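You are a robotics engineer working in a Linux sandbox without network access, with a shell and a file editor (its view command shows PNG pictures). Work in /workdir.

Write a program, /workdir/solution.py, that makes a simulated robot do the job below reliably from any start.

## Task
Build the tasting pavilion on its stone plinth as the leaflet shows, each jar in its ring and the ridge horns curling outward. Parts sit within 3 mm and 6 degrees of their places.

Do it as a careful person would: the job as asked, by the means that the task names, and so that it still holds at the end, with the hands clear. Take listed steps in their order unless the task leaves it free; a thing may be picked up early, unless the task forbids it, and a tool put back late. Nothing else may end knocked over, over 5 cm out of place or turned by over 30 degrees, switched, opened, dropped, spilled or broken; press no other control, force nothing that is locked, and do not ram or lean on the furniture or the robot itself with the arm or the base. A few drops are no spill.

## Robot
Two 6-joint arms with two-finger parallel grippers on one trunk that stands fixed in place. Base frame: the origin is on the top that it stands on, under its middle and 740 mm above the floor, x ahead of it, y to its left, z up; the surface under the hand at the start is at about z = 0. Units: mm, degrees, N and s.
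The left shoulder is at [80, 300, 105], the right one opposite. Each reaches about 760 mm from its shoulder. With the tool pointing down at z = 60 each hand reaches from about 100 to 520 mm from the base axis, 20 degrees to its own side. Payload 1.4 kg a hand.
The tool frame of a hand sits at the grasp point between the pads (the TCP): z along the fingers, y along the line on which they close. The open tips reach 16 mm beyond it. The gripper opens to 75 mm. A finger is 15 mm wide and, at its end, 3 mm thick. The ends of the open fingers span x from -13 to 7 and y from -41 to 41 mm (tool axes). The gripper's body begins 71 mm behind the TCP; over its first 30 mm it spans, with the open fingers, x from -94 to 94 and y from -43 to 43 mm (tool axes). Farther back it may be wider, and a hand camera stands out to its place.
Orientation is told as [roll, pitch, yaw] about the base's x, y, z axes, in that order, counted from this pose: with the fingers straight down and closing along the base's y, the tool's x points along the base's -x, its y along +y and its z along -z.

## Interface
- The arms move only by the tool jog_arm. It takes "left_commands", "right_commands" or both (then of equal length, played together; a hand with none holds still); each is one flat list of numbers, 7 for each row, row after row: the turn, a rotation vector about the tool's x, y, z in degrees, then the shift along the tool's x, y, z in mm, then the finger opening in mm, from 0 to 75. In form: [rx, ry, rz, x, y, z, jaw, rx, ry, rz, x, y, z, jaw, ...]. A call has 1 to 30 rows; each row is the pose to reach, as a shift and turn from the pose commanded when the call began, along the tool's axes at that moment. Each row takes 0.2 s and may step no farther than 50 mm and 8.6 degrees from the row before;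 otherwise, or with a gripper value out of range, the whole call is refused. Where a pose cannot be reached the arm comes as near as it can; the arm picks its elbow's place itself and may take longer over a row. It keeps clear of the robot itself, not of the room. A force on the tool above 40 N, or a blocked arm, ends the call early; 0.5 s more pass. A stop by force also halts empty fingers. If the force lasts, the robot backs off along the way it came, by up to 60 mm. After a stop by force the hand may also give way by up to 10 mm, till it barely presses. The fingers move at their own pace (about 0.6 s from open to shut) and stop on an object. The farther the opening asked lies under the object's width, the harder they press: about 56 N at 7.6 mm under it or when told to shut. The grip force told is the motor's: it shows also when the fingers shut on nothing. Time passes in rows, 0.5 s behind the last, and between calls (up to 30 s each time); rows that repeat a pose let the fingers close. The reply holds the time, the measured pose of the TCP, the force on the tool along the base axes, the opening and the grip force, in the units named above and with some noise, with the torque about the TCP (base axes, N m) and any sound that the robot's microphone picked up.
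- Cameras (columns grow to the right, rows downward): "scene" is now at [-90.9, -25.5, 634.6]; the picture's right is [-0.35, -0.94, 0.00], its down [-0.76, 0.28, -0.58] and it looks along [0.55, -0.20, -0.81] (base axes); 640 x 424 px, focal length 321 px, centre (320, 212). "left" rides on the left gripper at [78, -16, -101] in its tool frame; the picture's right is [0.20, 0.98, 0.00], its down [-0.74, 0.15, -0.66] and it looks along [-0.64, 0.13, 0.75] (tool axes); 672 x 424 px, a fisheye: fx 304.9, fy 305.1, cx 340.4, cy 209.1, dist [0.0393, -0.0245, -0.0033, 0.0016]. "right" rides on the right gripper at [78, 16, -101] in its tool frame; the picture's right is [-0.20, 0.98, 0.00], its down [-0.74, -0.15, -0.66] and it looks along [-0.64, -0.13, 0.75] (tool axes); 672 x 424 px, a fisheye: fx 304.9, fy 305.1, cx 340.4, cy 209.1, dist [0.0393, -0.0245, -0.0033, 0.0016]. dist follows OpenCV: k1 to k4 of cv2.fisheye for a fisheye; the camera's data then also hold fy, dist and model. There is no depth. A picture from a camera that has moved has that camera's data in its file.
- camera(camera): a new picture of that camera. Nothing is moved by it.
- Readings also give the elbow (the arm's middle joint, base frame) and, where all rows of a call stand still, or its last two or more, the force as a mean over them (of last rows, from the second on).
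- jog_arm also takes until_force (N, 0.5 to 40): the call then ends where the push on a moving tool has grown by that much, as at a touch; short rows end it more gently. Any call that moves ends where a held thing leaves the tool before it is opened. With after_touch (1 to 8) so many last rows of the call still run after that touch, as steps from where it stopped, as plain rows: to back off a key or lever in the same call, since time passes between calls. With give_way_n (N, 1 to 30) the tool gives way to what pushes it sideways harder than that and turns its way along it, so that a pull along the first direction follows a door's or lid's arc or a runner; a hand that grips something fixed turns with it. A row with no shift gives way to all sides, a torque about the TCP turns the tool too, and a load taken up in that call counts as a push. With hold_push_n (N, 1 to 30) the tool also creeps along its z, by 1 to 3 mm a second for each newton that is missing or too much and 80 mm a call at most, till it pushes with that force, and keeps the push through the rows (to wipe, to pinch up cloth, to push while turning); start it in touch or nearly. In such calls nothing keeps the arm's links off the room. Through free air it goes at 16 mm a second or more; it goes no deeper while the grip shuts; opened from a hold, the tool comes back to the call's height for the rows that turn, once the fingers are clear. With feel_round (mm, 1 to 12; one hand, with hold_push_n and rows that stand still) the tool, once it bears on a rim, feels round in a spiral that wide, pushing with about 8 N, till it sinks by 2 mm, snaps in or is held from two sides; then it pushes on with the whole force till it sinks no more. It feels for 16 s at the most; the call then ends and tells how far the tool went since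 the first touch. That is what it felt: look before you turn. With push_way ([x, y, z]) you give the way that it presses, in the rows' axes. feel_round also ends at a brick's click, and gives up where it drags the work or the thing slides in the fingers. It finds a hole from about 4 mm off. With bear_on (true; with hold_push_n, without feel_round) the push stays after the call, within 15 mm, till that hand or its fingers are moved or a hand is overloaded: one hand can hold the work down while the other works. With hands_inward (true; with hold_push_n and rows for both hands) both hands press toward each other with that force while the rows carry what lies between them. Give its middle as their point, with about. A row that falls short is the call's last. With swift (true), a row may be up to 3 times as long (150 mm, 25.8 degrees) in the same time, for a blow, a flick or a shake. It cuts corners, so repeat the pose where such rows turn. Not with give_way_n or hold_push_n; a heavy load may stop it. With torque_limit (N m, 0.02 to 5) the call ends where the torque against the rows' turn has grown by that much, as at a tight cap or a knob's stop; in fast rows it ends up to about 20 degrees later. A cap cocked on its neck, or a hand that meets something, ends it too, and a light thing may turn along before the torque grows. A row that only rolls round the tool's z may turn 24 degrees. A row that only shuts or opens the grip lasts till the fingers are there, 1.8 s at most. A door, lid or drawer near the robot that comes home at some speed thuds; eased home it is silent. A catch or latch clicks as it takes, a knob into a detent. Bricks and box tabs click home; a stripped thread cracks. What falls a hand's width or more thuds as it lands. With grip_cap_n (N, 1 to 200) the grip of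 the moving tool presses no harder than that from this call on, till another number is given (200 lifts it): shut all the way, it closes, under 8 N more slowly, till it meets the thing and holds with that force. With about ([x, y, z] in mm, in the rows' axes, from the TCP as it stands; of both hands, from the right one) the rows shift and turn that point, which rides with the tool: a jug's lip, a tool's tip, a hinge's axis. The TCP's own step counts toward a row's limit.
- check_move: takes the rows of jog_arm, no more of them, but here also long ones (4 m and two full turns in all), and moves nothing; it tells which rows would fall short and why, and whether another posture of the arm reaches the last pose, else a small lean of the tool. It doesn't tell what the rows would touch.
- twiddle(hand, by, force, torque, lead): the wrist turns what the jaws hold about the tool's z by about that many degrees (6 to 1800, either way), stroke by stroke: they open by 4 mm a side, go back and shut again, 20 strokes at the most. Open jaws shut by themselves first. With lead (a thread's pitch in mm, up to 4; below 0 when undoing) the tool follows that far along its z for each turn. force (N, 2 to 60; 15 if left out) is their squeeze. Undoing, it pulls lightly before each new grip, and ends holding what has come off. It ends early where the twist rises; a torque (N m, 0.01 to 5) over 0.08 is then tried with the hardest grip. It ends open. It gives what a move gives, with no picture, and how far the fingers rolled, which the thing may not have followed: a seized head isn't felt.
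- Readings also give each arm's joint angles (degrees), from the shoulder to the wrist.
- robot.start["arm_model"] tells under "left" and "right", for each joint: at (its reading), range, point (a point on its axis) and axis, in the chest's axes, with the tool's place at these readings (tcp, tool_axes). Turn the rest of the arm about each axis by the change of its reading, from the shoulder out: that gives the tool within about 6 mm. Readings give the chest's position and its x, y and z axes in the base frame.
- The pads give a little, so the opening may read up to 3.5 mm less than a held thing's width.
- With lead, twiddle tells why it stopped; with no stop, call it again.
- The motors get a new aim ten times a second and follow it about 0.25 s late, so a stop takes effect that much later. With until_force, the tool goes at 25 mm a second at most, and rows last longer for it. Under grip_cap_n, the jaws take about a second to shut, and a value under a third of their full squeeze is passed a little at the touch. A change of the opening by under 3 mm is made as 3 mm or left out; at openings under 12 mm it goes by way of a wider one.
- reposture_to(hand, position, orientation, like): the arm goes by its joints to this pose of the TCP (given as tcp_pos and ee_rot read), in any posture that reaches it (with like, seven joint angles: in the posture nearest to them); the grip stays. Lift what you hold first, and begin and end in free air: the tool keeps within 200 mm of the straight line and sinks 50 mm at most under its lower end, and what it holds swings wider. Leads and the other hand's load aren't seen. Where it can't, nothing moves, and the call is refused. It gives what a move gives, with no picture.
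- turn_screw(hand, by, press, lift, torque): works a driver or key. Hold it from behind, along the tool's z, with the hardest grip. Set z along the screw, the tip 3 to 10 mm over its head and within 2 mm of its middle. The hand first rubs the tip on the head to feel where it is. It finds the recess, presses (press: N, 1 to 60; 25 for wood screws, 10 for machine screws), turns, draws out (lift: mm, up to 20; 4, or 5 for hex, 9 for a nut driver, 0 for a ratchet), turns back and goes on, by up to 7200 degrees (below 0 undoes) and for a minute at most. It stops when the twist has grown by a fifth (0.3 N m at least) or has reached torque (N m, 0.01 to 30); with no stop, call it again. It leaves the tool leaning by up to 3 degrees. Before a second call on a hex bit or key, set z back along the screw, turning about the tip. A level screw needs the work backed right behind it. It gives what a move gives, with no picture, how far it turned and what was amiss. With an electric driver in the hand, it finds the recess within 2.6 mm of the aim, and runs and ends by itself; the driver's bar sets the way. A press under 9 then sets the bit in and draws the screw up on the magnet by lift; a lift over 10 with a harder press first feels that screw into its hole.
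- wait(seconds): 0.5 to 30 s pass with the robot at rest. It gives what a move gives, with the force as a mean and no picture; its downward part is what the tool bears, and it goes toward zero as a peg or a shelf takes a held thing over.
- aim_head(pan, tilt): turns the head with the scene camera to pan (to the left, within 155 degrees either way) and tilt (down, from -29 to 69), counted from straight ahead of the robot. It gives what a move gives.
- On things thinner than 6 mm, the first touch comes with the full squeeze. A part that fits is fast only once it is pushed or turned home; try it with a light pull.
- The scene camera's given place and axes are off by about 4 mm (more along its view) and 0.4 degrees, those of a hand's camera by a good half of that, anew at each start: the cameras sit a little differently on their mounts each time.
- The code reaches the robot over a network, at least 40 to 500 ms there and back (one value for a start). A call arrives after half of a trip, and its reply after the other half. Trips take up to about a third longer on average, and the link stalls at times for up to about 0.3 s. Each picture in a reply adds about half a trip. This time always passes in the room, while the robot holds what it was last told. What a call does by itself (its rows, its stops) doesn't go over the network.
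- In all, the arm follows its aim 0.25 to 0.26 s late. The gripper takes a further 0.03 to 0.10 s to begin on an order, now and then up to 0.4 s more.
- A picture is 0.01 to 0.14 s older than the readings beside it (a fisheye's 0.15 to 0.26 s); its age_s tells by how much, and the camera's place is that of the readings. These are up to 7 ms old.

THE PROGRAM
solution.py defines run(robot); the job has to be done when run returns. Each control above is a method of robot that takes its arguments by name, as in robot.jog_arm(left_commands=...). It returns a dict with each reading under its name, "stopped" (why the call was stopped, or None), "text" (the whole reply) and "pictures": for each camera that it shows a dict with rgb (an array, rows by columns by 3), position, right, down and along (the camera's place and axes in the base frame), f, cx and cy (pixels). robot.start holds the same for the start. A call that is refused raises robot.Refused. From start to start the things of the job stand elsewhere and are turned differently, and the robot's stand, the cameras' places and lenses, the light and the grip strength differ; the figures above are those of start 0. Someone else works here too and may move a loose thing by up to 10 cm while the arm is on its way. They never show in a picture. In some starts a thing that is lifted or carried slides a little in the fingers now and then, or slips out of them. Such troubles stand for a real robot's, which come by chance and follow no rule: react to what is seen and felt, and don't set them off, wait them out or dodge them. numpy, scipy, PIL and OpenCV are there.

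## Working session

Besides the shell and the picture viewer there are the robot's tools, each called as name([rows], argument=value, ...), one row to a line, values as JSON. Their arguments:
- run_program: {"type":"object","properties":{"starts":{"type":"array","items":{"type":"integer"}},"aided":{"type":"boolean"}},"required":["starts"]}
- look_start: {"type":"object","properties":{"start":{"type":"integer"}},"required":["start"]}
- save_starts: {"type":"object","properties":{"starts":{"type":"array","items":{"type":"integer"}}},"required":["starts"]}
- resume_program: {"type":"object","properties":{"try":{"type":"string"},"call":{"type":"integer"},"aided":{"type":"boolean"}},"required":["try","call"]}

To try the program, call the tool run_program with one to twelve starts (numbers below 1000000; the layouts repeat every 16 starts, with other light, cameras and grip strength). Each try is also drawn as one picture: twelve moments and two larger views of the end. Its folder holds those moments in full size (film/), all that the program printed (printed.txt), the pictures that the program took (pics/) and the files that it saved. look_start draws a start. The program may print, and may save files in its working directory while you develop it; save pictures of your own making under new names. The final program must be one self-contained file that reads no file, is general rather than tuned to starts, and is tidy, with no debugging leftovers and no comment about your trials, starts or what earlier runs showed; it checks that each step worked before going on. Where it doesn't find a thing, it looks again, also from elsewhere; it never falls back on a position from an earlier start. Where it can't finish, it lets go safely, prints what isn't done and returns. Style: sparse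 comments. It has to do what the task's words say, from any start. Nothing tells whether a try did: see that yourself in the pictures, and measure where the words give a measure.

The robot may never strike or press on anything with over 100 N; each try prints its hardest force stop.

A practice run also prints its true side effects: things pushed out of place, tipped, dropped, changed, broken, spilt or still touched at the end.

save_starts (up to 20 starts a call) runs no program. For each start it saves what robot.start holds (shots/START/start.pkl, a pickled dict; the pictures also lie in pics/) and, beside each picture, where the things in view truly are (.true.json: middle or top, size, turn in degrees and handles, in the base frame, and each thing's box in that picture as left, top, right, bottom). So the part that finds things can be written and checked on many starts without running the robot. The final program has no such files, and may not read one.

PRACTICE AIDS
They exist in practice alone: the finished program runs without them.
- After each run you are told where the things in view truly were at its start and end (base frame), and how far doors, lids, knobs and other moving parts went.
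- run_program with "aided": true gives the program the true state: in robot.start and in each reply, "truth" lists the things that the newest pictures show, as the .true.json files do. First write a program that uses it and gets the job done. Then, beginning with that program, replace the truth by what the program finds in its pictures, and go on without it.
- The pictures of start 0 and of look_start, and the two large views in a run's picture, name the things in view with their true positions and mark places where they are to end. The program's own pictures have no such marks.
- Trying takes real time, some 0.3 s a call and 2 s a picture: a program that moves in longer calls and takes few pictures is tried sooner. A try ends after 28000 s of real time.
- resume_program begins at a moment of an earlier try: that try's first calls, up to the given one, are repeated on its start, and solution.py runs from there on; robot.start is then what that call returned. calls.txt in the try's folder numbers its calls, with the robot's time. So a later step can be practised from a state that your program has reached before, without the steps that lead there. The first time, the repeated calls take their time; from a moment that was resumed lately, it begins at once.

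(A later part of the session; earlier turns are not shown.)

```bash
cd /workdir && cat src/c_robot.py src/d_vision.py
```

```text
# ---------------------------------------------------------------- robot model

LIMITS = np.array([[-148, 173], [-88, 118], [2, 175], [-88, 88], [2, 178], [-118, 118]], float)
MOUNTS = {'right': motion([78.4, 16, -100.9, -29.53, -36.3, 96.8]),
          'left': motion([77.1, -17, -100.4, -34.35, -27.99, 74.7])}
FINGER = np.array([[(-68.8, 3.2, -56.6), (6.4, 3.2, -54), (6.4, 24.7, -54), (-68.8, 5.2, -56.6)],
                   [(-30.8, 1, -14), (6.2, 1, -12.7), (6.2, 7.5, -12.7), (-30.8, 3, -14)],
                   [(-6.3, -.4, 13.6), (6.1, -.4, 14), (6.1, 2.9, 14), (-6.3, 1.6, 13.6)]])
FINGERS = {1: Shape([Loft('dark', FINGER, plain=(0,))], 1.5),
           -1: Shape([Loft('dark', (FINGER * [1, -1, 1])[:, ::-1], plain=(0,))], 1.5)}
PALM = Shape([Loft('dark', [rect(112, 100, z, -44) for z in (-100, -50)])], 30)


def beads(a, b, radius, gap):
    """Spheres (x, y, z, radius) strung from a to b."""
    count = int(np.ceil(norm(np.subtract(a, b)) / gap)) + 1
    return np.c_[np.linspace(a, b, count), np.broadcast_to(np.linspace(*np.resize(radius, 2), count), count)]


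def finger_beads():
    outline = [(-13, 1, 16), (-28, 1.5, -2.5), (-45, 3, -24), (-63, 4, -39), (-80, 5, -47), (-96, 6, -52)]
    lines = list(zip(outline, outline[1:])) + [((-13, 1, 16), (7, 1, 16)), ((7, 1, 16), (7, 3, -54))]
    lines += [((7, 3, 16), (7, 8, -12)), ((7, 8, -12), (7, 25, -54)), ((-3, 3, 16), (-12, 6, -12)),
              ((-12, 6, -12), (-25, 17, -54)), ((-28, 3, -12), (-55, 10, -54)), ((-3, 1, 16), (-35, 3, -54))]
    return np.vstack([beads(a, b, 0, 6) for a, b in lines])


def hand_beads(side):
    rails = [beads((x, -33, z), (x, 33, z), 14, 14) for x in range(-87, 0, 14) for z in (-72, -86)]
    return np.vstack(rails + [beads((-85, -30, -101), (-85, 30, -101), 14, 15),
                              beads((-44, 0, -100), (-44, 0, -166), 35, 18),
                              beads((-15, 0, -121), (70, -8 * side, -121), 14, 12),
                              beads((87, -16 * side, -110), (91, -16 * side, -116), 21, 10)])


FINGER_BEADS = finger_beads()
LINK_BEADS = [beads((0, 0, 20), (10, 0, 105), 52, 30),
              np.vstack([beads((0, 0, 30), (0, 0, 200), 44, 35), beads((0, 0, 225), (0, 0, 264), 60, 40)]),
              np.vstack([beads((0, 0, 15), (60, 0, 60), 60, 40), beads((60, 0, 60), (245, 0, 60), 42, 30)]),
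              np.vstack([beads((45, 0, -74), (80, 0, -74), 37, 18), beads((30, 0, -15), (60, 0, -40), 36, 20)]),
              beads((0, 0, 0), (0, 0, -20), 36, 20)]
MAST = np.vstack([beads((0, 0, 15), (0, 0, 65), 58, 25), beads((0, 0, 90), (-170, 0, 620), 32, 30)])


class Filter:
    """Covariance of all estimated errors. Each member owns a slot and takes its corrections."""

    def __init__(self):
        self.P, self.members = np.zeros((0, 0)), []

    def add(self, member, cov):
        member.filter, member.slot = self, slice(len(self.P), len(self.P) + len(cov))
        self.P = block_diag(self.P, cov)
        self.members.append(member)

    def forget(self, slot, cov, keep=0.):
        self.P[slot] *= keep
        self.P[:, slot] *= keep
        self.P[slot, slot] += (1 - keep ** 2) * cov

    def widen(self, member, block):
        J = np.zeros((6, len(self.P)))
        J[:, member.slot] = block
        return J

    def update(self, A, S, seen, information):
        B = self.P @ A.T
        change = B @ np.linalg.solve(S, seen)
        self.P = self.P - B @ information @ np.linalg.solve(np.eye(6) + S @ information, B.T)
        self.P = (self.P + self.P.T) / 2
        for member in self.members:
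            member.correct(change[member.slot])


class Arm:
    """Joint angles q are the motors' own; `error` leads from them to where the arm truly is."""
    JOINTS, SAG, BASE, LENGTHS, TOOL, MOUNT, LOCAL = (
        slice(0, 6), slice(6, 9), slice(9, 12), slice(12, 16), slice(16, 19), slice(19, 25), slice(25, 31))
    DOUBT = np.array([.8, .8, 1, 2, 2, 4, .1, .15, .4, 2, 2, 1.5, 1, 1, 1, 1, 1.5, 1, 1.5,
                      2, 2, 3.5, .3, .3, .3, .4, .4, .4, .15, .15, .15])

    def __init__(self, name, kalman):
        self.name, self.side = name, 1 if name == 'left' else -1
        self.error, self.limits = np.zeros(31), LIMITS.copy()
        if name == 'left':
            self.limits[0] = -LIMITS[0, ::-1]
        self.hand = hand_beads(self.side)
        self.q = self.aim = self.held = None
        self.jaw = self.opening = 75.
        self.tints = []
        kalman.add(self, np.diag(self.DOUBT ** 2))

    def correct(self, change):
        self.error = self.error + change

    def moved(self, q):
        if self.q is not None:
            keep = np.exp(-abs(q - self.q).max() / 40)
            self.error[self.LOCAL] *= keep
            self.filter.forget(slice(self.slot.stop - 6, self.slot.stop), np.diag(self.DOUBT[self.LOCAL] ** 2), keep)
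        self.q = q

    def chain(self, q, base=np.zeros(3), lengths=np.zeros(4)):
        q, b, l = (np.moveaxis(np.asarray(v, float), -1, 0) for v in (q, base, lengths))
        column = shift(60 + b[0], 300 * self.side + b[1], b[2]) @ turn(Z, q[0])
        upper = column @ shift(20, 0, 105) @ turn(Y, q[1])
        fore = upper @ shift(0, 0, 264 + l[0]) @ turn(Y, q[2] - 90)
        wrist = fore @ shift(245 + l[1], 0, 60 + l[2]) @ turn(Y, q[3] - 90)
        neck = wrist @ shift(0, 0, -74 - l[3]) @ turn(X, 90 - q[4])
        return [column, upper, fore, wrist, neck, neck @ turn(Z, -q[5]) @ shift(-44, 0, -166.3) @ DOWN]

    def links(self, q, error=None):
        e = self.error if error is None else error
        column, upper, fore, wrist, neck, tool = self.chain(q)
        weights = ((place_of(upper) + place_of(fore)) / 2, (place_of(fore) + place_of(wrist)) / 2,
                   place_of(wrist), place_of(wrist @ shift(60, 0, -74)), place_of(tool @ shift(-40, 0, -110)))
        loads = list(zip(weights, (.015, .01, .004, .004, .008)))
        torque = np.stack([sum(w * ((p - place_of(joint)) * column[..., :3, 0]).sum(-1) for p, w in loads[k:])
                           for k, joint in enumerate((upper, fore, wrist))], -1)
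        q = q + e[..., self.JOINTS]
        q[..., 1:4] += torque * e[..., self.SAG]
        out = self.chain(q, e[..., self.BASE], e[..., self.LENGTHS])
        out[5] = out[5] @ shift(*np.moveaxis(e[..., self.TOOL], -1, 0)) @ motion(e[..., self.LOCAL])
        return out

    def pose(self, q=None, error=None):
        return self.links(self.q if q is None else q, error)[5]

    def eye(self, q=None, error=None):
        e = self.error if error is None else error
        return self.pose(q, e) @ MOUNTS[self.name] @ motion(e[..., self.MOUNT])

    def jacobian(self, which=None):
        T = (which or self.pose)(self.q, self.error + np.vstack([np.zeros(31), np.eye(31) * .001]))
        return self.filter.widen(self, amount(T[1:] @ inv(T[0])).T / .001)

    def angles(self, T, offsets=0.):
        """Joint angles at which the pose reads T, and the degrees left to the nearest limit."""
        z = T[..., :3, 2]
        w = place_of(T) - 44 * T[..., :3, 0] - 166.3 * z - [60, 300 * self.side, 105]
        swing = np.arctan2(w[..., 1], w[..., 0])
        c, s = np.cos(swing), np.sin(swing)
        pitch = np.arctan2(-z[..., 0] * c - z[..., 1] * s, -z[..., 2])
        lean = np.arcsin(np.clip(z[..., 1] * c - z[..., 0] * s, -1, 1))
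        r, h = np.hypot(w[..., 0], w[..., 1]) - 20 + 74 * np.sin(pitch), w[..., 2] + 74 * np.cos(pitch)
        fore = np.hypot(245, 60)
        bend = np.arccos(np.clip((r * r + h * h - 264 ** 2 - fore ** 2) / (2 * 264 * fore), -1, 1))
        shoulder = np.arctan2(r, h) - np.arctan2(fore * np.sin(bend), 264 + fore * np.cos(bend))
        elbow = bend + np.arctan2(60, 245)
        rest = inv(turn(Z, np.degrees(swing)) @ turn(Y, np.degrees(pitch)) @ turn(X, np.degrees(lean))) @ T @ DOWN
        q = np.degrees(np.stack([swing, shoulder, elbow, np.pi + pitch - shoulder - elbow, np.pi / 2 - lean,
                                 -np.arctan2(rest[..., 1, 0], rest[..., 0, 0])], -1)) - offsets
        room = np.minimum(q - self.limits[:, 0], self.limits[:, 1] - q).min(-1)
        return q, np.minimum(np.minimum(room, np.degrees(bend) - 14), 70 - abs(np.degrees(lean)))

    def solve(self, goal, rounds=2):
        """Joint angles at which the tool truly is at the goal."""
        q, room = self.angles(goal, self.error[self.JOINTS])
        for _ in range(rounds):
            q, room = self.angles(self.chain(q)[5] @ inv(self.pose(q)) @ goal)
        return q, room

    def gripper(self, opening):
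        fingers = [(FINGER_BEADS + [0, opening / 2, 0, 0]) * [1, s, 1, 1] for s in (1, -1)]
        return np.vstack(fingers + [self.hand])

    def spheres(self, q=None, opening=None):
        groups = LINK_BEADS + [self.gripper(self.jaw if opening is None else opening)]
        return [(carry(T, g[:, :3]), g[:, 3]) for T, g in zip(self.links(self.q if q is None else q), groups)]


class Head:
    DOUBT = np.array([4, 4, 7, .5, .5, .5])

    def __init__(self, kalman):
        self.name, self.given, self.error, self.tints = 'scene', SAME, np.zeros(6), []
        kalman.add(self, np.diag(self.DOUBT ** 2))

    def correct(self, change):
        self.error = self.error + change

    def eye(self):
        return self.given @ motion(self.error)

    def jacobian(self, which=None):
        return self.filter.widen(self, adjoint(self.eye()))


class Body:
    """A thing on the table, on another body or in a hand."""

    def __init__(self, kind, kalman):
        self.kind, self.shape = kind, SHAPES[kind]
        self.parent = self.local = None
        kalman.add(self, np.zeros((6, 6)))

    def put(self, parent, local, sd, about=None):
        """Sets the pose within the parent; sd is given in the parent's frame `about`."""
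        self.parent, self.local = parent, local
        about = shift(*place_of(local)) if about is None else about
        self.filter.forget(self.slot, spread(np.array(sd), inv(local) @ about))

    def nudge(self):
        """Covariance of a push on the table, a wobble in a seat or a slide in the fingers."""
        about = SAME if isinstance(self.parent, Arm) else shift(*place_of(self.local))
        sd = ([5, 5, 0, 0, 0, 4] if self.parent is None else [5, .6, 5, 2, 9, 2] if isinstance(self.parent, Arm)
              else [1.5, 1.5, 3, 3, 3, 3])
        return spread(np.array(sd), inv(self.local) @ about)

    def correct(self, change):
        if self.local is not None:
            self.local = self.local @ motion(change)

    def pose(self):
        return self.parent.pose() @ self.local if self.parent else self.local

    def jacobian(self):
        own = self.filter.widen(self, adjoint(self.pose()))
        return own + self.parent.jacobian() if self.parent else own

    def known(self):
        return self.local is not None and (not isinstance(self.parent, Body) or self.parent.known())


# ---------------------------------------------------------------- vision

# Each material lies along a line in (log red/green, log blue/green), counted from the table's tint:
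# the line's ends, its width and the range of log brightness.
COLOURS = {'table': ((-.03, .02), (.02, -.01), .05, (-.7, .5)),
           'stone': ((.05, 0), (.11, -.04), .06, (-1.6, -.3)),
           'sand': ((.11, -.12), (.17, -.24), .07, (-1.8, .5)),
           'paper': ((.08, -.06), (.12, -.12), .05, (-.6, .7)),
           'pine': ((.18, -.23), (.33, -.5), .065, (-1.5, .6)),
           'teak': ((.33, -.29), (.5, -.58), .075, (-2.2, .1)),
           'gold': ((.28, -.55), (.45, -1.2), .13, (-2, .3)),
           'tile': ((.56, -.24), (.76, -.35), .11, (-1.8, .2)),
           'red': ((.5, -.03), (1.1, -.1), .11, (-1.8, .3)),
           'green': ((-.25, -.14), (-.65, -.3), .11, (-1.8, .2)),
           'teal': ((-.65, -.1), (.11, -.12), .09, (-2, .6))}


def sample(image, u):
    u = np.asarray(u, np.float32)
    flat = u.reshape(-1, u.shape[-2], 2)
    out = cv2.remap(image, flat[..., 0], flat[..., 1], cv2.INTER_LINEAR, borderMode=cv2.BORDER_REPLICATE)
    return out.reshape(u.shape[:-1] + image.shape[2:])


class View:
    """One picture, with what the robot itself hides in it."""

    def __init__(self, picture, source, arms):
        self.source, self.fisheye = source, 'dist' in picture
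        self.rgb = cv2.GaussianBlur(picture['rgb'].astype(np.float32), (0, 0), .5)
        self.focal = np.array([picture['f'], picture.get('fy', picture['f'])])
        self.centre, self.dist = np.array([picture['cx'], picture['cy']]), picture.get('dist')
        self.arms, self.cache = arms, {}
        self.locate()

    def locate(self):
        self.pose = self.source.eye()
        self.blockers, spheres = [], [(MAST[:, :3], MAST[:, 3] - 10)] if self.fisheye else []
        for arm in self.arms:
            T = arm.pose()
            self.blockers += [(FINGERS[s], T @ shift(y=s * arm.jaw / 2)) for s in FINGERS] + [(PALM, T)]
            *links, (centres, radii) = arm.spheres()
            spheres += links[:3] if arm is self.source else links + [(centres[radii > 0], radii[radii > 0])]
        self.balls = np.vstack([c for c, _ in spheres]), np.concatenate([r for _, r in spheres])

    def pixels(self, P):
        if not self.fisheye:
            return P[..., :2] / np.maximum(P[..., 2:], 1) * self.focal + self.centre
        r = np.hypot(P[..., 0], P[..., 1]) + 1e-9
        angle = np.arctan2(r, P[..., 2])
        bent = np.minimum(angle, 1.3)
        bent = angle * np.polyval([*self.dist[::-1], 1], bent ** 2)
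        return P[..., :2] * (bent / r)[..., None] * self.focal + self.centre

    def project(self, points):
        return self.pixels(carry(inv(self.pose), points))

    def shows(self, u):
        inside = ((u > 3) & (u < np.array(self.rgb.shape[1::-1]) - 4)).all(-1)
        return inside & (norm(u - self.centre, axis=-1) < 322) if self.fisheye else inside

    def unhidden(self, points, blockers):
        eye = place_of(self.pose)
        ok = self.shows(self.project(points))
        centres, radii = self.balls[0] - eye, self.balls[1]
        depth = unit(points - eye) @ centres.T
        ok &= ~((depth > 0) & (depth < norm(points - eye, axis=1)[:, None])
                & ((centres ** 2).sum(1) - depth ** 2 < radii ** 2)).any(1)
        for shape, T in blockers:
            back = inv(T)
            ok[ok] = ~shape.hides(place_of(back @ self.pose), carry(back, points[ok]), .8)
        return ok

    def visible(self, shape, T, blockers):
        """Indices of the edge samples and of the skin samples that show."""
        eye = place_of(inv(T) @ self.pose)
        a, b = (((eye - shape.edge) * n).sum(1) > 0 for n in (shape.left, shape.right))
        edges = np.flatnonzero((a != b) | (shape.sharp & a))
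        skin = np.flatnonzero((unit(eye - shape.skin) * shape.facing).sum(1) > .25)
        ok = self.unhidden(carry(T, np.vstack([shape.edge[edges], shape.skin[skin]])), blockers + [(shape, T)])
        edges, skin = edges[ok[:len(edges)]], skin[ok[len(edges):]]
        return edges, (a != b)[edges], skin

    def slopes(self, T, points):
        """Pixels of a body's points and their change with each part of the body's small motion."""
        T = inv(self.pose) @ T
        u = self.pixels(carry(T @ motion(np.vstack([np.zeros(6), np.eye(6) * .01])), points))
        return u[0], (u[1:] - u[0]).transpose(1, 2, 0) / .01

    def edge_maps(self, blur):
        if 0 not in self.cache:
            smooth = cv2.GaussianBlur(self.rgb, (0, 0), .7)
            gx, gy = (cv2.Sobel(smooth, cv2.CV_32F, i, 1 - i, scale=1 / 8) for i in (1, 0))
            xx, yy, xy = (gx * gx).sum(2), (gy * gy).sum(2), (gx * gy).sum(2)
            strength, angle = (xx + yy) / (xx + yy + 30), np.arctan2(2 * xy, xx - yy)
            self.cache[0] = [strength * np.maximum(np.cos(angle - k * np.pi / 4), 0) ** 2 for k in range(8)]
        if blur not in self.cache:
            self.cache[blur] = np.array([cv2.GaussianBlur(m, (0, 0), blur) for m in self.cache[0]])
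        return self.cache[blur]

    def edge_offsets(self, u, normal, sigma):
        """How far along its normal each point lies from the edges near it, and how sure that is."""
        steps = np.arange(-np.ceil(2.5 * sigma) - 2, np.ceil(2.5 * sigma) + 2.1, .5)
        line, side = u[:, None] + steps[:, None] * normal[:, None], normal[:, None, ::-1] * [1.2, -1.2]
        profile = sum(sample(self.rgb, line + k * side) for k in (-1, 0, 1)) / 3
        g = norm(profile[:, 2:] - profile[:, :-2], axis=2)
        before, middle, after = g[:, :-2], g[:, 1:-1], g[:, 2:]
        peak = (middle >= before) & (middle > after) & (middle > 3.5)
        offset = steps[2:-2] + peak * .25 * (before - after) / np.minimum(before + after - 2 * middle, -1e-6)
        weight = peak * middle ** 2 / (middle ** 2 + 144) * np.exp(-offset ** 2 / (2 * sigma ** 2))
        total = weight.sum(1)
        return (weight * offset).sum(1) / (total + 1e-9), total / (total + .25)

    def colour_map(self, name):
        if 'shade' not in self.cache:
            light = np.log(self.rgb + 6)
            self.cache['shade'] = light @ np.float32([[1, 0, 1 / 3], [-1, -1, 1 / 3], [0, 1, 1 / 3]])
            table = np.mgrid[50:560:12, -600:260:12, 0:1].reshape(3, -1).T.astype(float)
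            table = table[self.unhidden(table, self.blockers)]
            if len(table) > 150:
                shade = sample(self.cache['shade'], self.project(table))
                shade = shade[(shade[:, 2] > np.median(shade[:, 2]) - .3) & (shade[:, 0] > -.4)]
                self.source.tints.append(np.median(shade[shade[:, 0] < np.percentile(shade[:, 0], 50)], 0))
            self.tint = np.median(self.source.tints or [(-.08, .02, 5.1)], 0)
        if name not in self.cache:
            start, end, width, (dark, bright) = COLOURS[name]
            shade = self.cache['shade'] - np.float32(self.tint + [*start, 0])
            line = np.float32(end) - np.float32(start)
            off = shade[..., :2] - (shade[..., :2] @ line / (line @ line)).clip(0, 1)[..., None] * line
            glare = shade[..., 2] - shade[..., 2].clip(dark, bright)
            self.cache[name] = 1 / (1 + ((off * off).sum(2) / width ** 2 + (glare / .15) ** 2) ** 3)
        return self.cache[name]


class Match:
    """Fits a shape, believed at the pose T with covariance S, to the edges in a view."""

    def __init__(self, view, shape, T, S, blockers):
        self.view, self.shape, self.T, self.S, self.blockers = view, shape, T, S, blockers
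        self.move, self.information = np.zeros(6), np.zeros((6, 6))
        self.support, self.colour, self.used = 0., 0., False
        self.refresh()

    def pose(self):
        return self.T @ motion(self.move)

    def refresh(self):
        self.edges, self.rim, skin = self.view.visible(self.shape, self.pose(), self.blockers)
        self.skin = skin[np.isin(self.shape.colour[skin], list(COLOURS))]
        self.size = self.outline()[3].sum() if len(self.edges) else 0.

    def outline(self):
        """Pixels, slopes, outward normals and weights (one per four pixels) of the visible edges."""
        shape, i, T = self.shape, self.edges, self.pose()
        u, slopes = self.view.slopes(T, shape.edge[i])
        along, outward = (np.einsum('ijk,ik->ij', slopes[..., :3], v[i])
                          for v in (shape.along, shape.left + shape.right))
        normal = unit(along[:, ::-1] * [1, -1])
        normal *= np.where((normal * outward).sum(1) < 0, -1, 1)[:, None]
        return u, slopes, normal, np.minimum(norm(along, axis=1) / 4, 1)

    def search(self):
        """Tries many poses where the belief is too vague to follow the nearest edges."""
        view, root, tries = self.view, np.linalg.cholesky(self.S), np.zeros((1, 6))
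        _, slopes, _, _ = self.outline()
        vague = np.sqrt(((slopes @ root) ** 2).sum((1, 2)).mean())
        scale, rounds = 1.3, 0
        while vague * scale > 1.2 and rounds < 6 and self.size > 5:
            u, slopes, normal, weight = self.outline()
            some = RANDOM.choice(len(u), 160, p=weight / weight.sum())
            tries = np.repeat(tries, 1500 // len(tries), 0)
            tries[1:] += RANDOM.normal(0, scale, (len(tries) - 1, 6))
            moves = tries @ root.T - self.move

            def lookup(u, slopes):
                at = np.rint(u + (moves @ slopes.reshape(-1, 6).T).reshape(len(moves), -1, 2)).astype(int)
                return at[..., 1].clip(0, view.rgb.shape[0] - 1), at[..., 0].clip(0, view.rgb.shape[1] - 1)

            blur = 3 if vague * scale > 10 else 1.5 if vague * scale > 3 else .7
            direction = np.rint(np.arctan2(normal[some, 1], normal[some, 0]) * 8 / np.pi).astype(int) % 8
            score = view.edge_maps(blur)[(direction, *lookup(u[some], slopes[some]))].mean(1) * (1 + blur / 3)
            skin = self.skin[:80]
            for name in set(self.shape.colour[skin]):
                points = self.shape.skin[skin[self.shape.colour[skin] == name]]
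                score += view.colour_map(name)[lookup(*view.slopes(self.pose(), points))].sum(1) / len(skin) * .5
            tries = tries[np.argsort((tries ** 2).sum(1) / 2 - 60 * score)[:25]]
            self.move, scale, rounds = root @ tries[0], scale * .5, rounds + 1
            if rounds % 2 == 0:
                self.refresh()

    def refine(self):
        prior = block_diag(np.linalg.inv(self.S), 1 / .3 ** 2)
        swell = 0.
        for k, sigma in enumerate((2.2, 1.6, 1.2, 1, .8, .8)):
            if k in (0, 3) and self.move.any():
                self.refresh()
            if self.size < 5:
                return
            u, slopes, normal, weight = self.outline()
            offset, sure = self.view.edge_offsets(u + normal * (swell * self.rim)[:, None], normal, sigma)
            J = np.c_[np.einsum('ij,ijk->ik', normal, slopes), self.rim]
            w = weight * sure / (.5 * sigma) ** 2 / (1 + self.size / 50)
            H = J.T @ (J * w[:, None])
            step = np.linalg.solve(H + prior, J.T @ (w * offset) - prior @ np.r_[self.move, swell])
            self.move, swell = self.move + step[:6], swell + step[6]
        self.information = H[:6, :6] - np.outer(H[6, :6], H[6, :6]) / (H[6, 6] + prior[6, 6])
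        weight = weight * np.where(self.rim, 1, .3)
        self.support = (weight * sure).sum() / weight.sum()
        names, u = self.shape.colour[self.skin], self.view.project(carry(self.pose(), self.shape.skin[self.skin]))
        seen = [sample(self.view.colour_map(name), u[names == name]) for name in set(names)]
        self.colour = np.concatenate(seen).mean() if len(names) > 3 else 1.

    def fit(self):
        if self.size > 5:
            self.search()
            self.refine()
        return self

    def surprise(self):
        return np.sqrt(self.move @ np.linalg.solve(self.S, self.move))

    def good(self):
        return self.size > 8 and self.support > .42 and self.colour > .5


CELL = 3.
GRID = np.mgrid[-60:840:CELL, -840:540:CELL].transpose(1, 2, 0)


class Evidence:
    """What colours a set of views shows in level planes over the table, where nothing known covers it."""

    def __init__(self, views, blockers):
        self.views, self.masks, self.cache = views, [], {}
        for view in views:
            mask = np.zeros(view.rgb.shape[:2], np.uint8)
            cv2.circle(mask, view.centre.astype(int), 322 if view.fisheye else 999, 1, -1)
            outlines = [carry(T, loft.points + (np.roll(loft.points, k, 0) - loft.points) / 2)
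                        for shape, T in view.blockers + blockers for loft in shape.lofts for k in (0, 1)]
            outlines = [np.vstack(pair) for pair in zip(outlines[::2], outlines[1::2])]
            ball = np.vstack([np.eye(3), -np.eye(3), unit(np.array(list(itertools.product((-1, 1), repeat=3))))])
            for points in outlines + [c + r * 1.1 * ball for c, r in zip(*view.balls)]:
                points = carry(inv(view.pose), points)
                if points[:, 2].min() > 0:
                    cv2.fillConvexPoly(mask, cv2.convexHull(view.pixels(points).clip(-9999, 9999).astype(np.int32)), 0)
            self.masks.append(mask.astype(np.float32))

    def plane(self, name, z):
        """From -1 (surely another colour) over 0 (unseen) to 1."""
        if z not in self.cache:
            points = np.dstack([GRID, np.full(GRID.shape[:2], z)])
            pixels = [view.project(points) for view in self.views]
            self.cache[z] = [(u, sample(mask, u) * view.shows(u))
                             for u, mask, view in zip(pixels, self.masks, self.views)]
        if (name, z) not in self.cache:
            total = sum(seen * (2 * sample(view.colour_map(name), u) - 1)
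                        for view, (u, seen) in zip(self.views, self.cache[z]))
            self.cache[name, z] = total / np.maximum(sum(seen for _, seen in self.cache[z]), 1)
        return self.cache[name, z]

    def candidates(self, marks, period, allowed, count=5):
        """The likeliest places and turns of a pattern of marks (point, colour, weight) on the table."""
        points, names, weights = (np.array(column) for column in zip(*marks))
        level = 6 if points[:, 2].max() < 80 else 10
        planes = [self.plane(name, level * round(z / level)) for name, z in zip(names, points[:, 2])]
        reach = norm(points[:, :2], axis=1).max()
        pad = int(reach / CELL) + 2
        rows, cols = np.nonzero(allowed)
        r0, r1, c0, c1 = rows.min(), rows.max() + 1, cols.min(), cols.max() + 1
        padded = {id(p): np.pad(p, pad).astype(np.float32) for p in planes}
        yaws = np.arange(*period, min(15, 400 / reach))
        scores = np.zeros((len(yaws), r1 - r0, c1 - c0), np.float32)
        for score, yaw in zip(scores, yaws):
            cells = np.rint(carry(turn(Z, yaw), points)[:, :2] / CELL).astype(int) + pad
            for (i, j), plane, weight in zip(cells, planes, weights):
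                cv2.scaleAdd(padded[id(plane)][r0 + i:r1 + i, c0 + j:c1 + j], weight, score, score)
        best, which, out = np.where(allowed[r0:r1, c0:c1], scores.max(0), -1), scores.argmax(0), []
        for _ in range(count):
            i, j = np.unravel_index(best.argmax(), best.shape)
            out.append((best[i, j], shift(*GRID[r0 + i, c0 + j]) @ turn(Z, yaws[which[i, j]])))
            best[max(i - 4, 0):i + 5, max(j - 4, 0):j + 5] = -1
        return out


def pattern(pieces):
    """Marks for shapes that lie together on the table: their colours, and bare table all around."""
    inside = []
    for k, (shape, T) in enumerate(pieces):
        up = shape.facing @ T[2, :3] > -.1
        for name in sorted(set(shape.colour) & set(COLOURS)):
            i = np.flatnonzero(up & (shape.colour == name))
            i = i[:max(8, 70 * len(i) // up.sum()) // (6 if k else 1)]
            inside += [(p, name) for p in carry(T, shape.skin[i] - 1.5 * shape.facing[i])]
    hull = ConvexHull(carry(pieces[0][1], pieces[0][0].corners)[:, :2])
    corners = hull.points[hull.vertices]
    sides = np.roll(corners, -1, 0) - corners
    ends = np.cumsum(norm(sides, axis=1))
    marks = [(p, name, .7 / len(inside)) for p, name in inside]
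    for s in (np.arange(36) + .5) / 36 * ends[-1]:
        i = np.searchsorted(ends, s)
        along = unit(sides[i])
        marks.append(((*(corners[i] + sides[i] - along * (ends[i] - s) + 7 * along[::-1] * [1, -1]), 0), 'table', .3 / 36))
    return marks


def leaflet_pattern():
    """The sheet's blank margin, with no paper beside it and bare table before it."""
    foot, top = SHAPES['leaflet'].corners[:2] * [1, 0, 1]
    marks = []
    for y in np.linspace(-200, 200, 15):
        marks += [(foot + (top - foot) * 10 / 265 + (0, y, 0), 'paper', 1), (foot + (-10, y, 0), 'table', 1)]
    for z, side in itertools.product(range(20, 240, 30), (-1, 1)):
        p = foot + (top - foot) * z / 265
        marks += [(p + (0, side * 204, 0), 'paper', 1), (p + (0, side * 220, 0), 'paper', -1)]
    return [(p, name, weight / len(marks)) for p, name, weight in marks]
```

```bash
cd /workdir && cat src/e_world.py src/f_plan.py
```

```text
# ---------------------------------------------------------------- what is where

ON_TABLE = np.array([1, 1, .05, .03, .03, 1])
IN_SEAT = np.array([.6, .6, .2, .6, .6, 2.5])
PERIODS = {'plinth': (0, 360), 'rack': (0, 360), 'leaflet': (-45, 45), 'red jar': (0, 1), 'green jar': (0, 1),
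           'long beam': (0, 180), 'short beam': (0, 180), 'wide roof': (0, 180), 'steep roof': (0, 180)}


class World:
    def __init__(self, robot):
        self.robot, self.filter = robot, Filter()
        self.arms = [Arm(name, self.filter) for name in ('right', 'left')]
        self.head = Head(self.filter)
        kinds = ['plinth', 'rack', 'leaflet', 'wide roof', 'steep roof', 'red jar', 'green jar', 'sign']
        kinds += ['long beam', 'short beam', 'horn'] * 2 + ['post'] * 4
        self.bodies = [Body(kind, self.filter) for kind in kinds]
        self.plinth, self.rack, self.leaflet = self.bodies[:3]
        for kind, seats in ('post', POST_SEATS), ('horn', HORN_SEATS), ('sign', [SIGN_SEAT]):
            for body, seat in zip(self.all(kind), seats):
                body.put(self.rack, seat, IN_SEAT)
        self.table = np.ones(GRID.shape[:2], bool)
        self.read(robot.start)

    def all(self, kind):
        return [body for body in self.bodies if body.kind == kind]

    def other(self, arm):
        return self.arms[arm is self.arms[0]]

    def read(self, reply):
        self.reply = reply
        for arm in self.arms:
            T = shift(*reply[arm.name + '_tcp_pos'])
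            T[:3, :3] = Rotation.from_euler('xyz', reply[arm.name + '_ee_rot'], degrees=True).as_matrix()
            arm.moved(arm.angles(T @ DOWN)[0])
            arm.jaw = reply[arm.name + '_grip_width']

    def shapes(self, *without):
        return [(body.shape, body.pose()) for body in self.bodies if body.known() and body not in without]

    def wall(self):
        """Nothing is known of the room behind the farthest thing, so the arms stay short of it."""
        return max([600.] + [carry(T, shape.corners)[:, 0].max() + (0 if shape is self.leaflet.shape else 80)
                             for shape, T in self.shapes(*(arm.held for arm in self.arms))])

    def on_table(self, points):
        cells = ((points[..., :2] - GRID[0, 0]) / CELL).astype(int).clip(0, np.array(GRID.shape[:2]) - 1)
        return self.table[cells[..., 0], cells[..., 1]]

    def gap(self, points, within, without=()):
        """Distance of each point from the nearest thing."""
        out = np.array(np.broadcast_to(within, len(points)), float)
        for shape, T in self.shapes(*without):
            near = np.flatnonzero(abs(points - carry(T, shape.middle[None])).max(1) < shape.radius + out)
            if len(near):
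                out[near] = shape.distance(carry(inv(T), points[near]), out[near])
        return out

    def picture(self, source, picture=None):
        picture = picture or self.robot.camera(camera=source.name)['pictures'][source.name]
        T = shift(*picture['position'])
        T[:3, :3] = Rotation.from_matrix(np.transpose([picture[k] for k in ('right', 'down', 'along')])).as_matrix()
        if source is not self.head:
            source.moved(source.angles(T @ inv(MOUNTS[source.name]))[0])
        else:
            if norm(amount(inv(source.given) @ T)[3:]) > 2:
                self.filter.forget(source.slot, np.diag(source.DOUBT ** 2), .9)
            source.given = T
        return View(picture, source, self.arms)

    def belief(self, view, T, jacobian, shape):
        """How a shape's pose in the view hangs on the filter's errors, and its covariance."""
        A = adjoint(inv(T)) @ (jacobian - view.source.jacobian(view.source.eye))
        noise = spread(np.repeat([.12, .05 + 6 / shape.radius], 3), shift(*shape.middle))
        return A, A @ self.filter.P @ A.T + noise

    def match(self, view, body, extra=0.):
        A, S = self.belief(view, body.pose(), body.jacobian(), body.shape)
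        return Match(view, body.shape, body.pose(), S + extra, view.blockers + self.shapes(body)).fit(), A

    def learn(self, view, match, A):
        self.filter.update(A, match.S, match.move, match.information)
        view.locate()

    def measure(self, view, body):
        """Fits the body; where it isn't as believed, tries it as nudged."""
        match, A = self.match(view, body)
        if match.size > 12 and body is not self.plinth and not (match.good() and match.surprise() < 4):
            again, _ = self.match(view, body, body.nudge())
            if again.good() and again.support > match.support - .02 and again.surprise() < 4:
                self.filter.P[body.slot, body.slot] += body.nudge()
                match = again
        if match.good() and match.surprise() < 6:
            self.learn(view, match, A)
            match.used = True
        return match

    def look(self, source, first=(), picture=None):
        view = self.picture(source, picture)
        known = [body for body in self.bodies if body.known() and body is not self.leaflet]
        known.sort(key=lambda body: (body not in first, body is not self.plinth, -body.shape.radius))
        view.matches = {body: self.measure(view, body) for body in known if body in first or not view.fisheye
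                        or norm(place_of(body.pose()) - place_of(view.pose)) < 520}
        return view

    def fit_fingers(self, view):
        arm = view.source
        for side, shape in FINGERS.items():
            T = arm.pose() @ shift(y=side * arm.jaw / 2)
            A, S = self.belief(view, T, arm.jacobian(), shape)
            match = Match(view, shape, T, S, [(PALM, arm.pose() @ shift(z=4))]).fit()
            if match.support > .55 and match.surprise() < 5:
                self.learn(view, match, A)

    def find(self, body, views, near=None, within=160.):
        """Looks for a thing that lies on the table, and takes the best fit if it is a good one."""
        body.parent = body.local = None
        evidence = Evidence(views, self.shapes())
        reach = np.min([norm(GRID - (60, y), axis=2) for y in (-300, 300)], 0)
        allowed = (reach < 820) & (reach > 70) & (GRID[..., 0] > 20) & (norm(GRID, axis=2) > 70)
        if near is not None:
            allowed &= norm(GRID - near[:2], axis=2) < within
        pieces = [(body.shape, SAME)] + [(b.shape, b.local) for b in self.bodies if b.parent is body]
        found = []
        for rest, period in rests(body.kind):
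            marks = leaflet_pattern() if body is self.leaflet else pattern([(s, rest @ T) for s, T in pieces])
            found += [(score, T @ rest) for score, T in evidence.candidates(marks, period, allowed)]
        if body is self.leaflet:
            if found[0][0] > .45:
                body.put(None, found[0][1], ON_TABLE)
            return body.known()
        best = 0, None
        for score, T in sorted(found, key=lambda c: -c[0])[:5]:
            if score > .2 and self.gap(carry(T, body.shape.cloud), 5., [body]).min() > -4:
                body.put(None, T, ON_TABLE * [5, 5, 1, 1, 1, 4])
                matches = [self.match(view, body)[0] for view in views]
                merit = score + max((m.support + m.colour for m in matches if m.good()), default=-9)
                if merit > best[0]:
                    best = merit, T
                body.local = None
        if best[1] is None:
            return False
        body.put(None, best[1], ON_TABLE * [5, 5, 1, 1, 1, 4])
        for view in views:
            self.measure(view, body)
        return True


def rests(kind):
    return [(SAME, PERIODS[kind])]


# ---------------------------------------------------------------- planning

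MARGIN = 16.
HOVER = 4.


def between(a, b, step):
    count = max(1, int(np.ceil(abs(b - a).max() / step)))
    return a + (b - a) * np.arange(1, count + 1)[:, None] / count


class Hold:
    """One way for an arm to have a part at a seat; `grip` is the tool's pose in the seat's frame."""

    def __init__(self, arm, number, grip, fold, seat, lean, cost):
        self.arm, self.number, self.grip, self.fold = arm, number, grip, fold
        self.seat, self.lean, self.cost = seat, lean, cost
        self.exit, self.checked = None, None

    def tool(self, heights=0.):
        return self.seat.way(self.lean, heights) @ self.fold @ self.grip.pose


class Planner:
    def __init__(self, world):
        self.world = world

    def clearance(self, arm, q, opening, without=(), load=None, within=MARGIN + 8, fingers=True):
        """Least distance from everything at each row of joint angles; load is (shape, pose in the tool)."""
        world, q = self.world, np.atleast_2d(q)
        column, upper, *groups = arm.spheres(q, opening)
        if not fingers:
            groups[-1] = groups[-1][0][:, -len(arm.hand):], groups[-1][1][-len(arm.hand):]
        if load:
            groups.append((carry(arm.pose(q) @ load[1], load[0].cloud), np.zeros(len(load[0].cloud))))
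        centres = np.concatenate([c for c, _ in groups + [upper]], 1)
        radii = np.concatenate([r for _, r in groups + [upper]])
        out = np.minimum(centres[..., 2], world.wall() - centres[..., 0]) - radii
        gaps = world.gap(centres.reshape(-1, 3), np.tile(radii + within, len(q)), (*without, arm.held))
        out = np.minimum(out, gaps.reshape(out.shape) - radii).min(1)
        few = np.flatnonzero((radii > 14) | (np.arange(len(radii)) % 5 == 0))
        centres, radii = centres[:, few], radii[few]
        others = [(MAST[:, :3], MAST[:, 3])] + world.other(arm).spheres()
        points, sizes = (np.concatenate(part) for part in zip(*others))
        some = (sizes > 14) | (np.arange(len(sizes)) % 12 == 0)
        apart = cdist(centres.reshape(-1, 3), points[some]) - sizes[some]
        out = np.minimum(out, (apart.min(1).reshape(len(q), -1) - radii).min(1) - 12)
        hand = slice(np.searchsorted(few, len(groups[0][1])), np.searchsorted(few, sum(len(r) for _, r in groups)))
        for points, sizes in column, upper:
            apart = norm(centres[:, hand, None] - points[:, None], axis=3) - sizes - radii[hand, None]
            out = np.minimum(out, apart.min((1, 2)) - 4)
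        return np.minimum(out, within)

    def path(self, arm, goal, opening, margin=MARGIN):
        """Joint angles that lead to the goal; the margin shrinks near ends that lie close to something."""
        body = arm.held
        load = body and (body.shape, body.local)
        ends = np.array([arm.q, goal])
        tips, tight = place_of(arm.pose(ends)), self.clearance(arm, ends, opening, load=load)
        upright = np.cos(np.radians(TIPPING.get(body.kind, 180))) if body else -1
        if body:
            upright = min(upright, (arm.pose(ends) @ body.local)[:, 2, 2].min() - .05)

        def free(q):
            for part in (q[::4], q) if len(q) > 8 else (q,):
                T = arm.pose(part)
                away = cdist(place_of(T), tips)
                need = np.minimum((np.minimum(tight - .5, tight * .7) + .15 * away).min(1), margin)
                if body and (T @ body.local)[:, 2, 2].min() < upright:
                    return False
                if (self.clearance(arm, part, opening, load=load, within=margin + 1) < need).any():
                    return False
            return True

        def joined(a, b):
            return free(between(a, b, 1.3))

        if joined(*ends):
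            return list(ends)
        trees = [[[end]] for end in ends]
        for tree in trees:
            T = arm.pose(tree[0][0])
            for back, up, tilt in (0, 40, 0), (0, 110, 15), (45, 15, 0), (30, 70, 20):
                wrist = place_of(T @ shift(-44, 0, -166)) - (60, 300 * arm.side, 0)
                raised = motion([0, 0, up, *(tilt * unit(np.array([wrist[1], -wrist[0], 0])))])
                q, room = arm.solve(shift(*place_of(T)) @ raised @ shift(*-place_of(T)) @ T @ shift(z=-back))
                if room > 1 and joined(tree[0][0], q):
                    tree.append(tree[0] + [q])
        for a, b in itertools.product(*trees):
            if joined(a[-1], b[-1]):
                return self.shorten(a + b[::-1], joined)
        for attempt in range(500):
            q = ends[0] + (ends[1] - ends[0]) * RANDOM.random() + RANDOM.normal((0, -12, -6, 0, 0, 0), 20)
            q = q.clip(*(arm.limits + (6, -6)).T).clip((-999, -45, 35, -99, 35, -999), (999, 99, 999, 99, 145, 999))
            if not free(q[None]):
                continue
            links = []
            for tree in trees:
                for branch in sorted(tree, key=lambda b: norm(b[-1] - q))[:2]:
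                    if joined(branch[-1], q):
                        tree.append(branch + [q])
                        links.append(tree[-1])
                        break
            if len(links) == 2:
                return self.shorten(links[0] + links[1][-2::-1], joined)
        raise Trouble('no free path')

    @staticmethod
    def shorten(path, joined):
        out, i = [path[0]], 0
        while i < len(path) - 1:
            i = next(j for j in range(len(path) - 1, i, -1) if j == i + 1 or joined(path[i], path[j]))
            out.append(path[i])
        return out

    def holds(self, body, seats):
        """All holds that the joints can reach, cheapest first. `check` tells whether there is room."""
        grips, count = GRIPS[body.kind], FOLDS.get(body.kind, 2)
        folds = turn(Z, np.arange(count) * 360 / count)
        ways = [(seat, lean) for seat in seats for lean in seat.leans]
        poses = np.array([seat.way(lean, [0, seat.depth + HOVER]) for seat, lean in ways])
        tools = poses[:, None, None] @ folds[:, None, None] @ np.array([g.pose for g in grips])[:, None]
        out = []
        for arm in self.world.arms:
            q, room = arm.angles(tools, arm.error[arm.JOINTS])
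            room = room.min(-1)
            awkward = (abs(q[..., 0, 4] - 90) + abs(q[..., 0, 5]) / 3) / 60
            for i, k, j in zip(*np.nonzero(room > 1.5)):
                seat, lean = ways[i]
                cost = grips[j].cost + 12 / room[i, k, j] + lean / 3 + awkward[i, k, j]
                out.append(Hold(arm, j, grips[j], folds[k], seat, lean, cost))
        return sorted(out, key=lambda hold: hold.cost)

    def check(self, body, hold):
        """Whether the hand has room at the seat and a way to come and go. Tight places cost extra."""
        if hold.checked is None:
            saved = body.parent, body.local
            body.parent, body.local = None, hold.seat.pose()
            try:
                hold.checked = self.has_room(body, hold)
            finally:
                body.parent, body.local = saved
        return hold.checked

    def has_room(self, body, hold):
        arm, opening = hold.arm, hold.grip.opening
        tools = hold.tool(np.linspace(0, hold.seat.depth + HOVER, 3))
        q, room = arm.solve(tools)
        if room.min() < 1 or self.clearance(arm, q, opening, [body], within=3.).min() < 1:
            return False
        slack = self.clearance(arm, q[0], opening, [body], within=12., fingers=False)[0]
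        up = tools[0, 2, :3]
        best = 0
        for way in -np.eye(3)[2], unit(up - np.eye(3)[2]), up, unit(up * up[2] - np.eye(3)[2]):
            lengths = np.arange(6, 55, 6)
            q, room = arm.solve(tools[0] @ shift(*np.outer(way, lengths)))
            gaps = self.clearance(arm, q, opening, [body] if hold.seat.drop else (), within=MARGIN)
            usable = np.cumprod((room > 1) & (gaps > 1.2)) * (np.minimum(gaps, 8) + lengths / 20) * (lengths > 15)
            if usable.max() > best + .3:
                best, hold.exit = usable.max(), way * lengths[usable.argmax()]
            if best > 10:
                break
        hold.cost += 8 / max(slack, .5) + max(0, 9 - best) / 2
        return best > 5

    def usable(self, body, holds, count=3):
        """The cheapest hold with room, or None."""
        good = list(itertools.islice((hold for hold in holds[:40] if self.check(body, hold)), count))
        return min(good, key=lambda hold: hold.cost, default=None)

    @staticmethod
    def grouped(holds, key):
        out = {}
        for hold in holds:
            out.setdefault(key(hold), []).append(hold)
        return out

    def route(self, body, here, goals, avoid=()):
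        """The cheapest list of legs (take, give) to one of the goals, straight or by way of a stop."""
        def way(hold):
            return hold.arm, hold.number

        takes, gives = (self.grouped(self.holds(body, seats), way) for seats in ([here], goals))
        takes = {key: holds for key, holds in takes.items() if key not in avoid}
        best = np.inf, None
        for key in sorted(takes.keys() & gives.keys(), key=lambda key: takes[key][0].cost + gives[key][0].cost):
            if takes[key][0].cost + gives[key][0].cost + 2 > best[0]:
                break
            take = self.usable(body, takes[key])
            give = take and self.usable(body, gives[key])
            if give and take.cost + give.cost < best[0]:
                best = take.cost + give.cost, [(take, give)]
        if best[0] < 17:
            return best[1]
        takes, gives = ({key: hold for key, holds in side.items() if (hold := self.usable(body, holds, 1))}
                        for side in (takes, gives))
        options = []
        for holds in self.grouped(self.holds(body, self.stops(body)), lambda hold: hold.seat).values():
            into, onward = (sorted((h for h in holds if way(h) in side), key=lambda h: h.cost + side[way(h)].cost)
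                            for side in (takes, gives))
            if into and onward:
                cost = into[0].cost + takes[way(into[0])].cost + onward[0].cost + gives[way(onward[0])].cost
                options.append((cost, into, onward))
        for cost, into, onward in sorted(options, key=lambda option: option[0])[:40]:
            down = self.usable(body, into[:5], 1)
            up = down and self.usable(body, onward[:5], 1)
            if up:
                legs = [(takes[way(down)], down), (up, gives[way(up)])]
                best = min(best, (sum(a.cost + b.cost for a, b in legs) + 3, legs), key=lambda option: option[0])
            if cost + 8 > best[0]:
                break
        if best[1] is None:
            raise Trouble(f'no way to bring the {body.kind} to its place')
        return best[1]

    def stops(self, body):
        """Places where a part can wait for another grip."""
        world = self.world
        seats = {'post': (POST_SEATS, 20, 2), 'horn': (HORN_SEATS, 10, 2), 'sign': ([SIGN_SEAT], 8, 1)}
        if body.kind in seats:
            places, depth, turns = seats[body.kind]
            taken = [place_of(b.local) for b in world.bodies if b.parent is world.rack and b is not body]
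            return [Seat(world.rack, T @ turn(Z, 180 * k), depth) for T in places for k in range(turns)
                    if all(norm(place_of(T) - p) > 10 for p in taken)]
        yaws = [0] if body.kind in FOLDS else range(0, 180, 15)
        poses = np.array([shift(x, y) @ turn(Z, yaw)
                          for x in range(140, 600, 40) for y in range(-600, 240, 40) for yaw in yaws])
        outline = carry(poses, body.shape.cloud[body.shape.cloud[:, 2] < 25][::3])
        gaps = world.gap(outline.reshape(-1, 3), 22., [body]).reshape(len(poses), -1).min(1)
        bases = cdist(outline.reshape(-1, 3), [(60, y, 0) for y in (-380, -300, -220, 220, 300)] + [(0, 0, 0)])
        ok = (gaps > 20) & (bases.reshape(len(poses), -1).min(1) > 75) & world.on_table(outline).all(1)
        return [Seat(None, T, 12) for T in RANDOM.permutation(poses[ok])[:500]]

    def vantages(self, arm, point, distances, headings=range(-180, 180, 15), tilts=range(0, 100, 12)):
        """Joint angles, with the eye's pose, from which the hand's camera sees a point clear of the fingers."""
        sight = unit(MOUNTS[arm.name][:3, :3] @ (0, -.2, 1))
        T = np.array([shift(*point) @ pointing(h, t) @ shift(*-(place_of(MOUNTS[arm.name]) + d * sight))
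                      for d in distances for h in headings for t in tilts])
        q, room = arm.solve(T)
        return q[room > 7], (T @ MOUNTS[arm.name])[room > 7]
```

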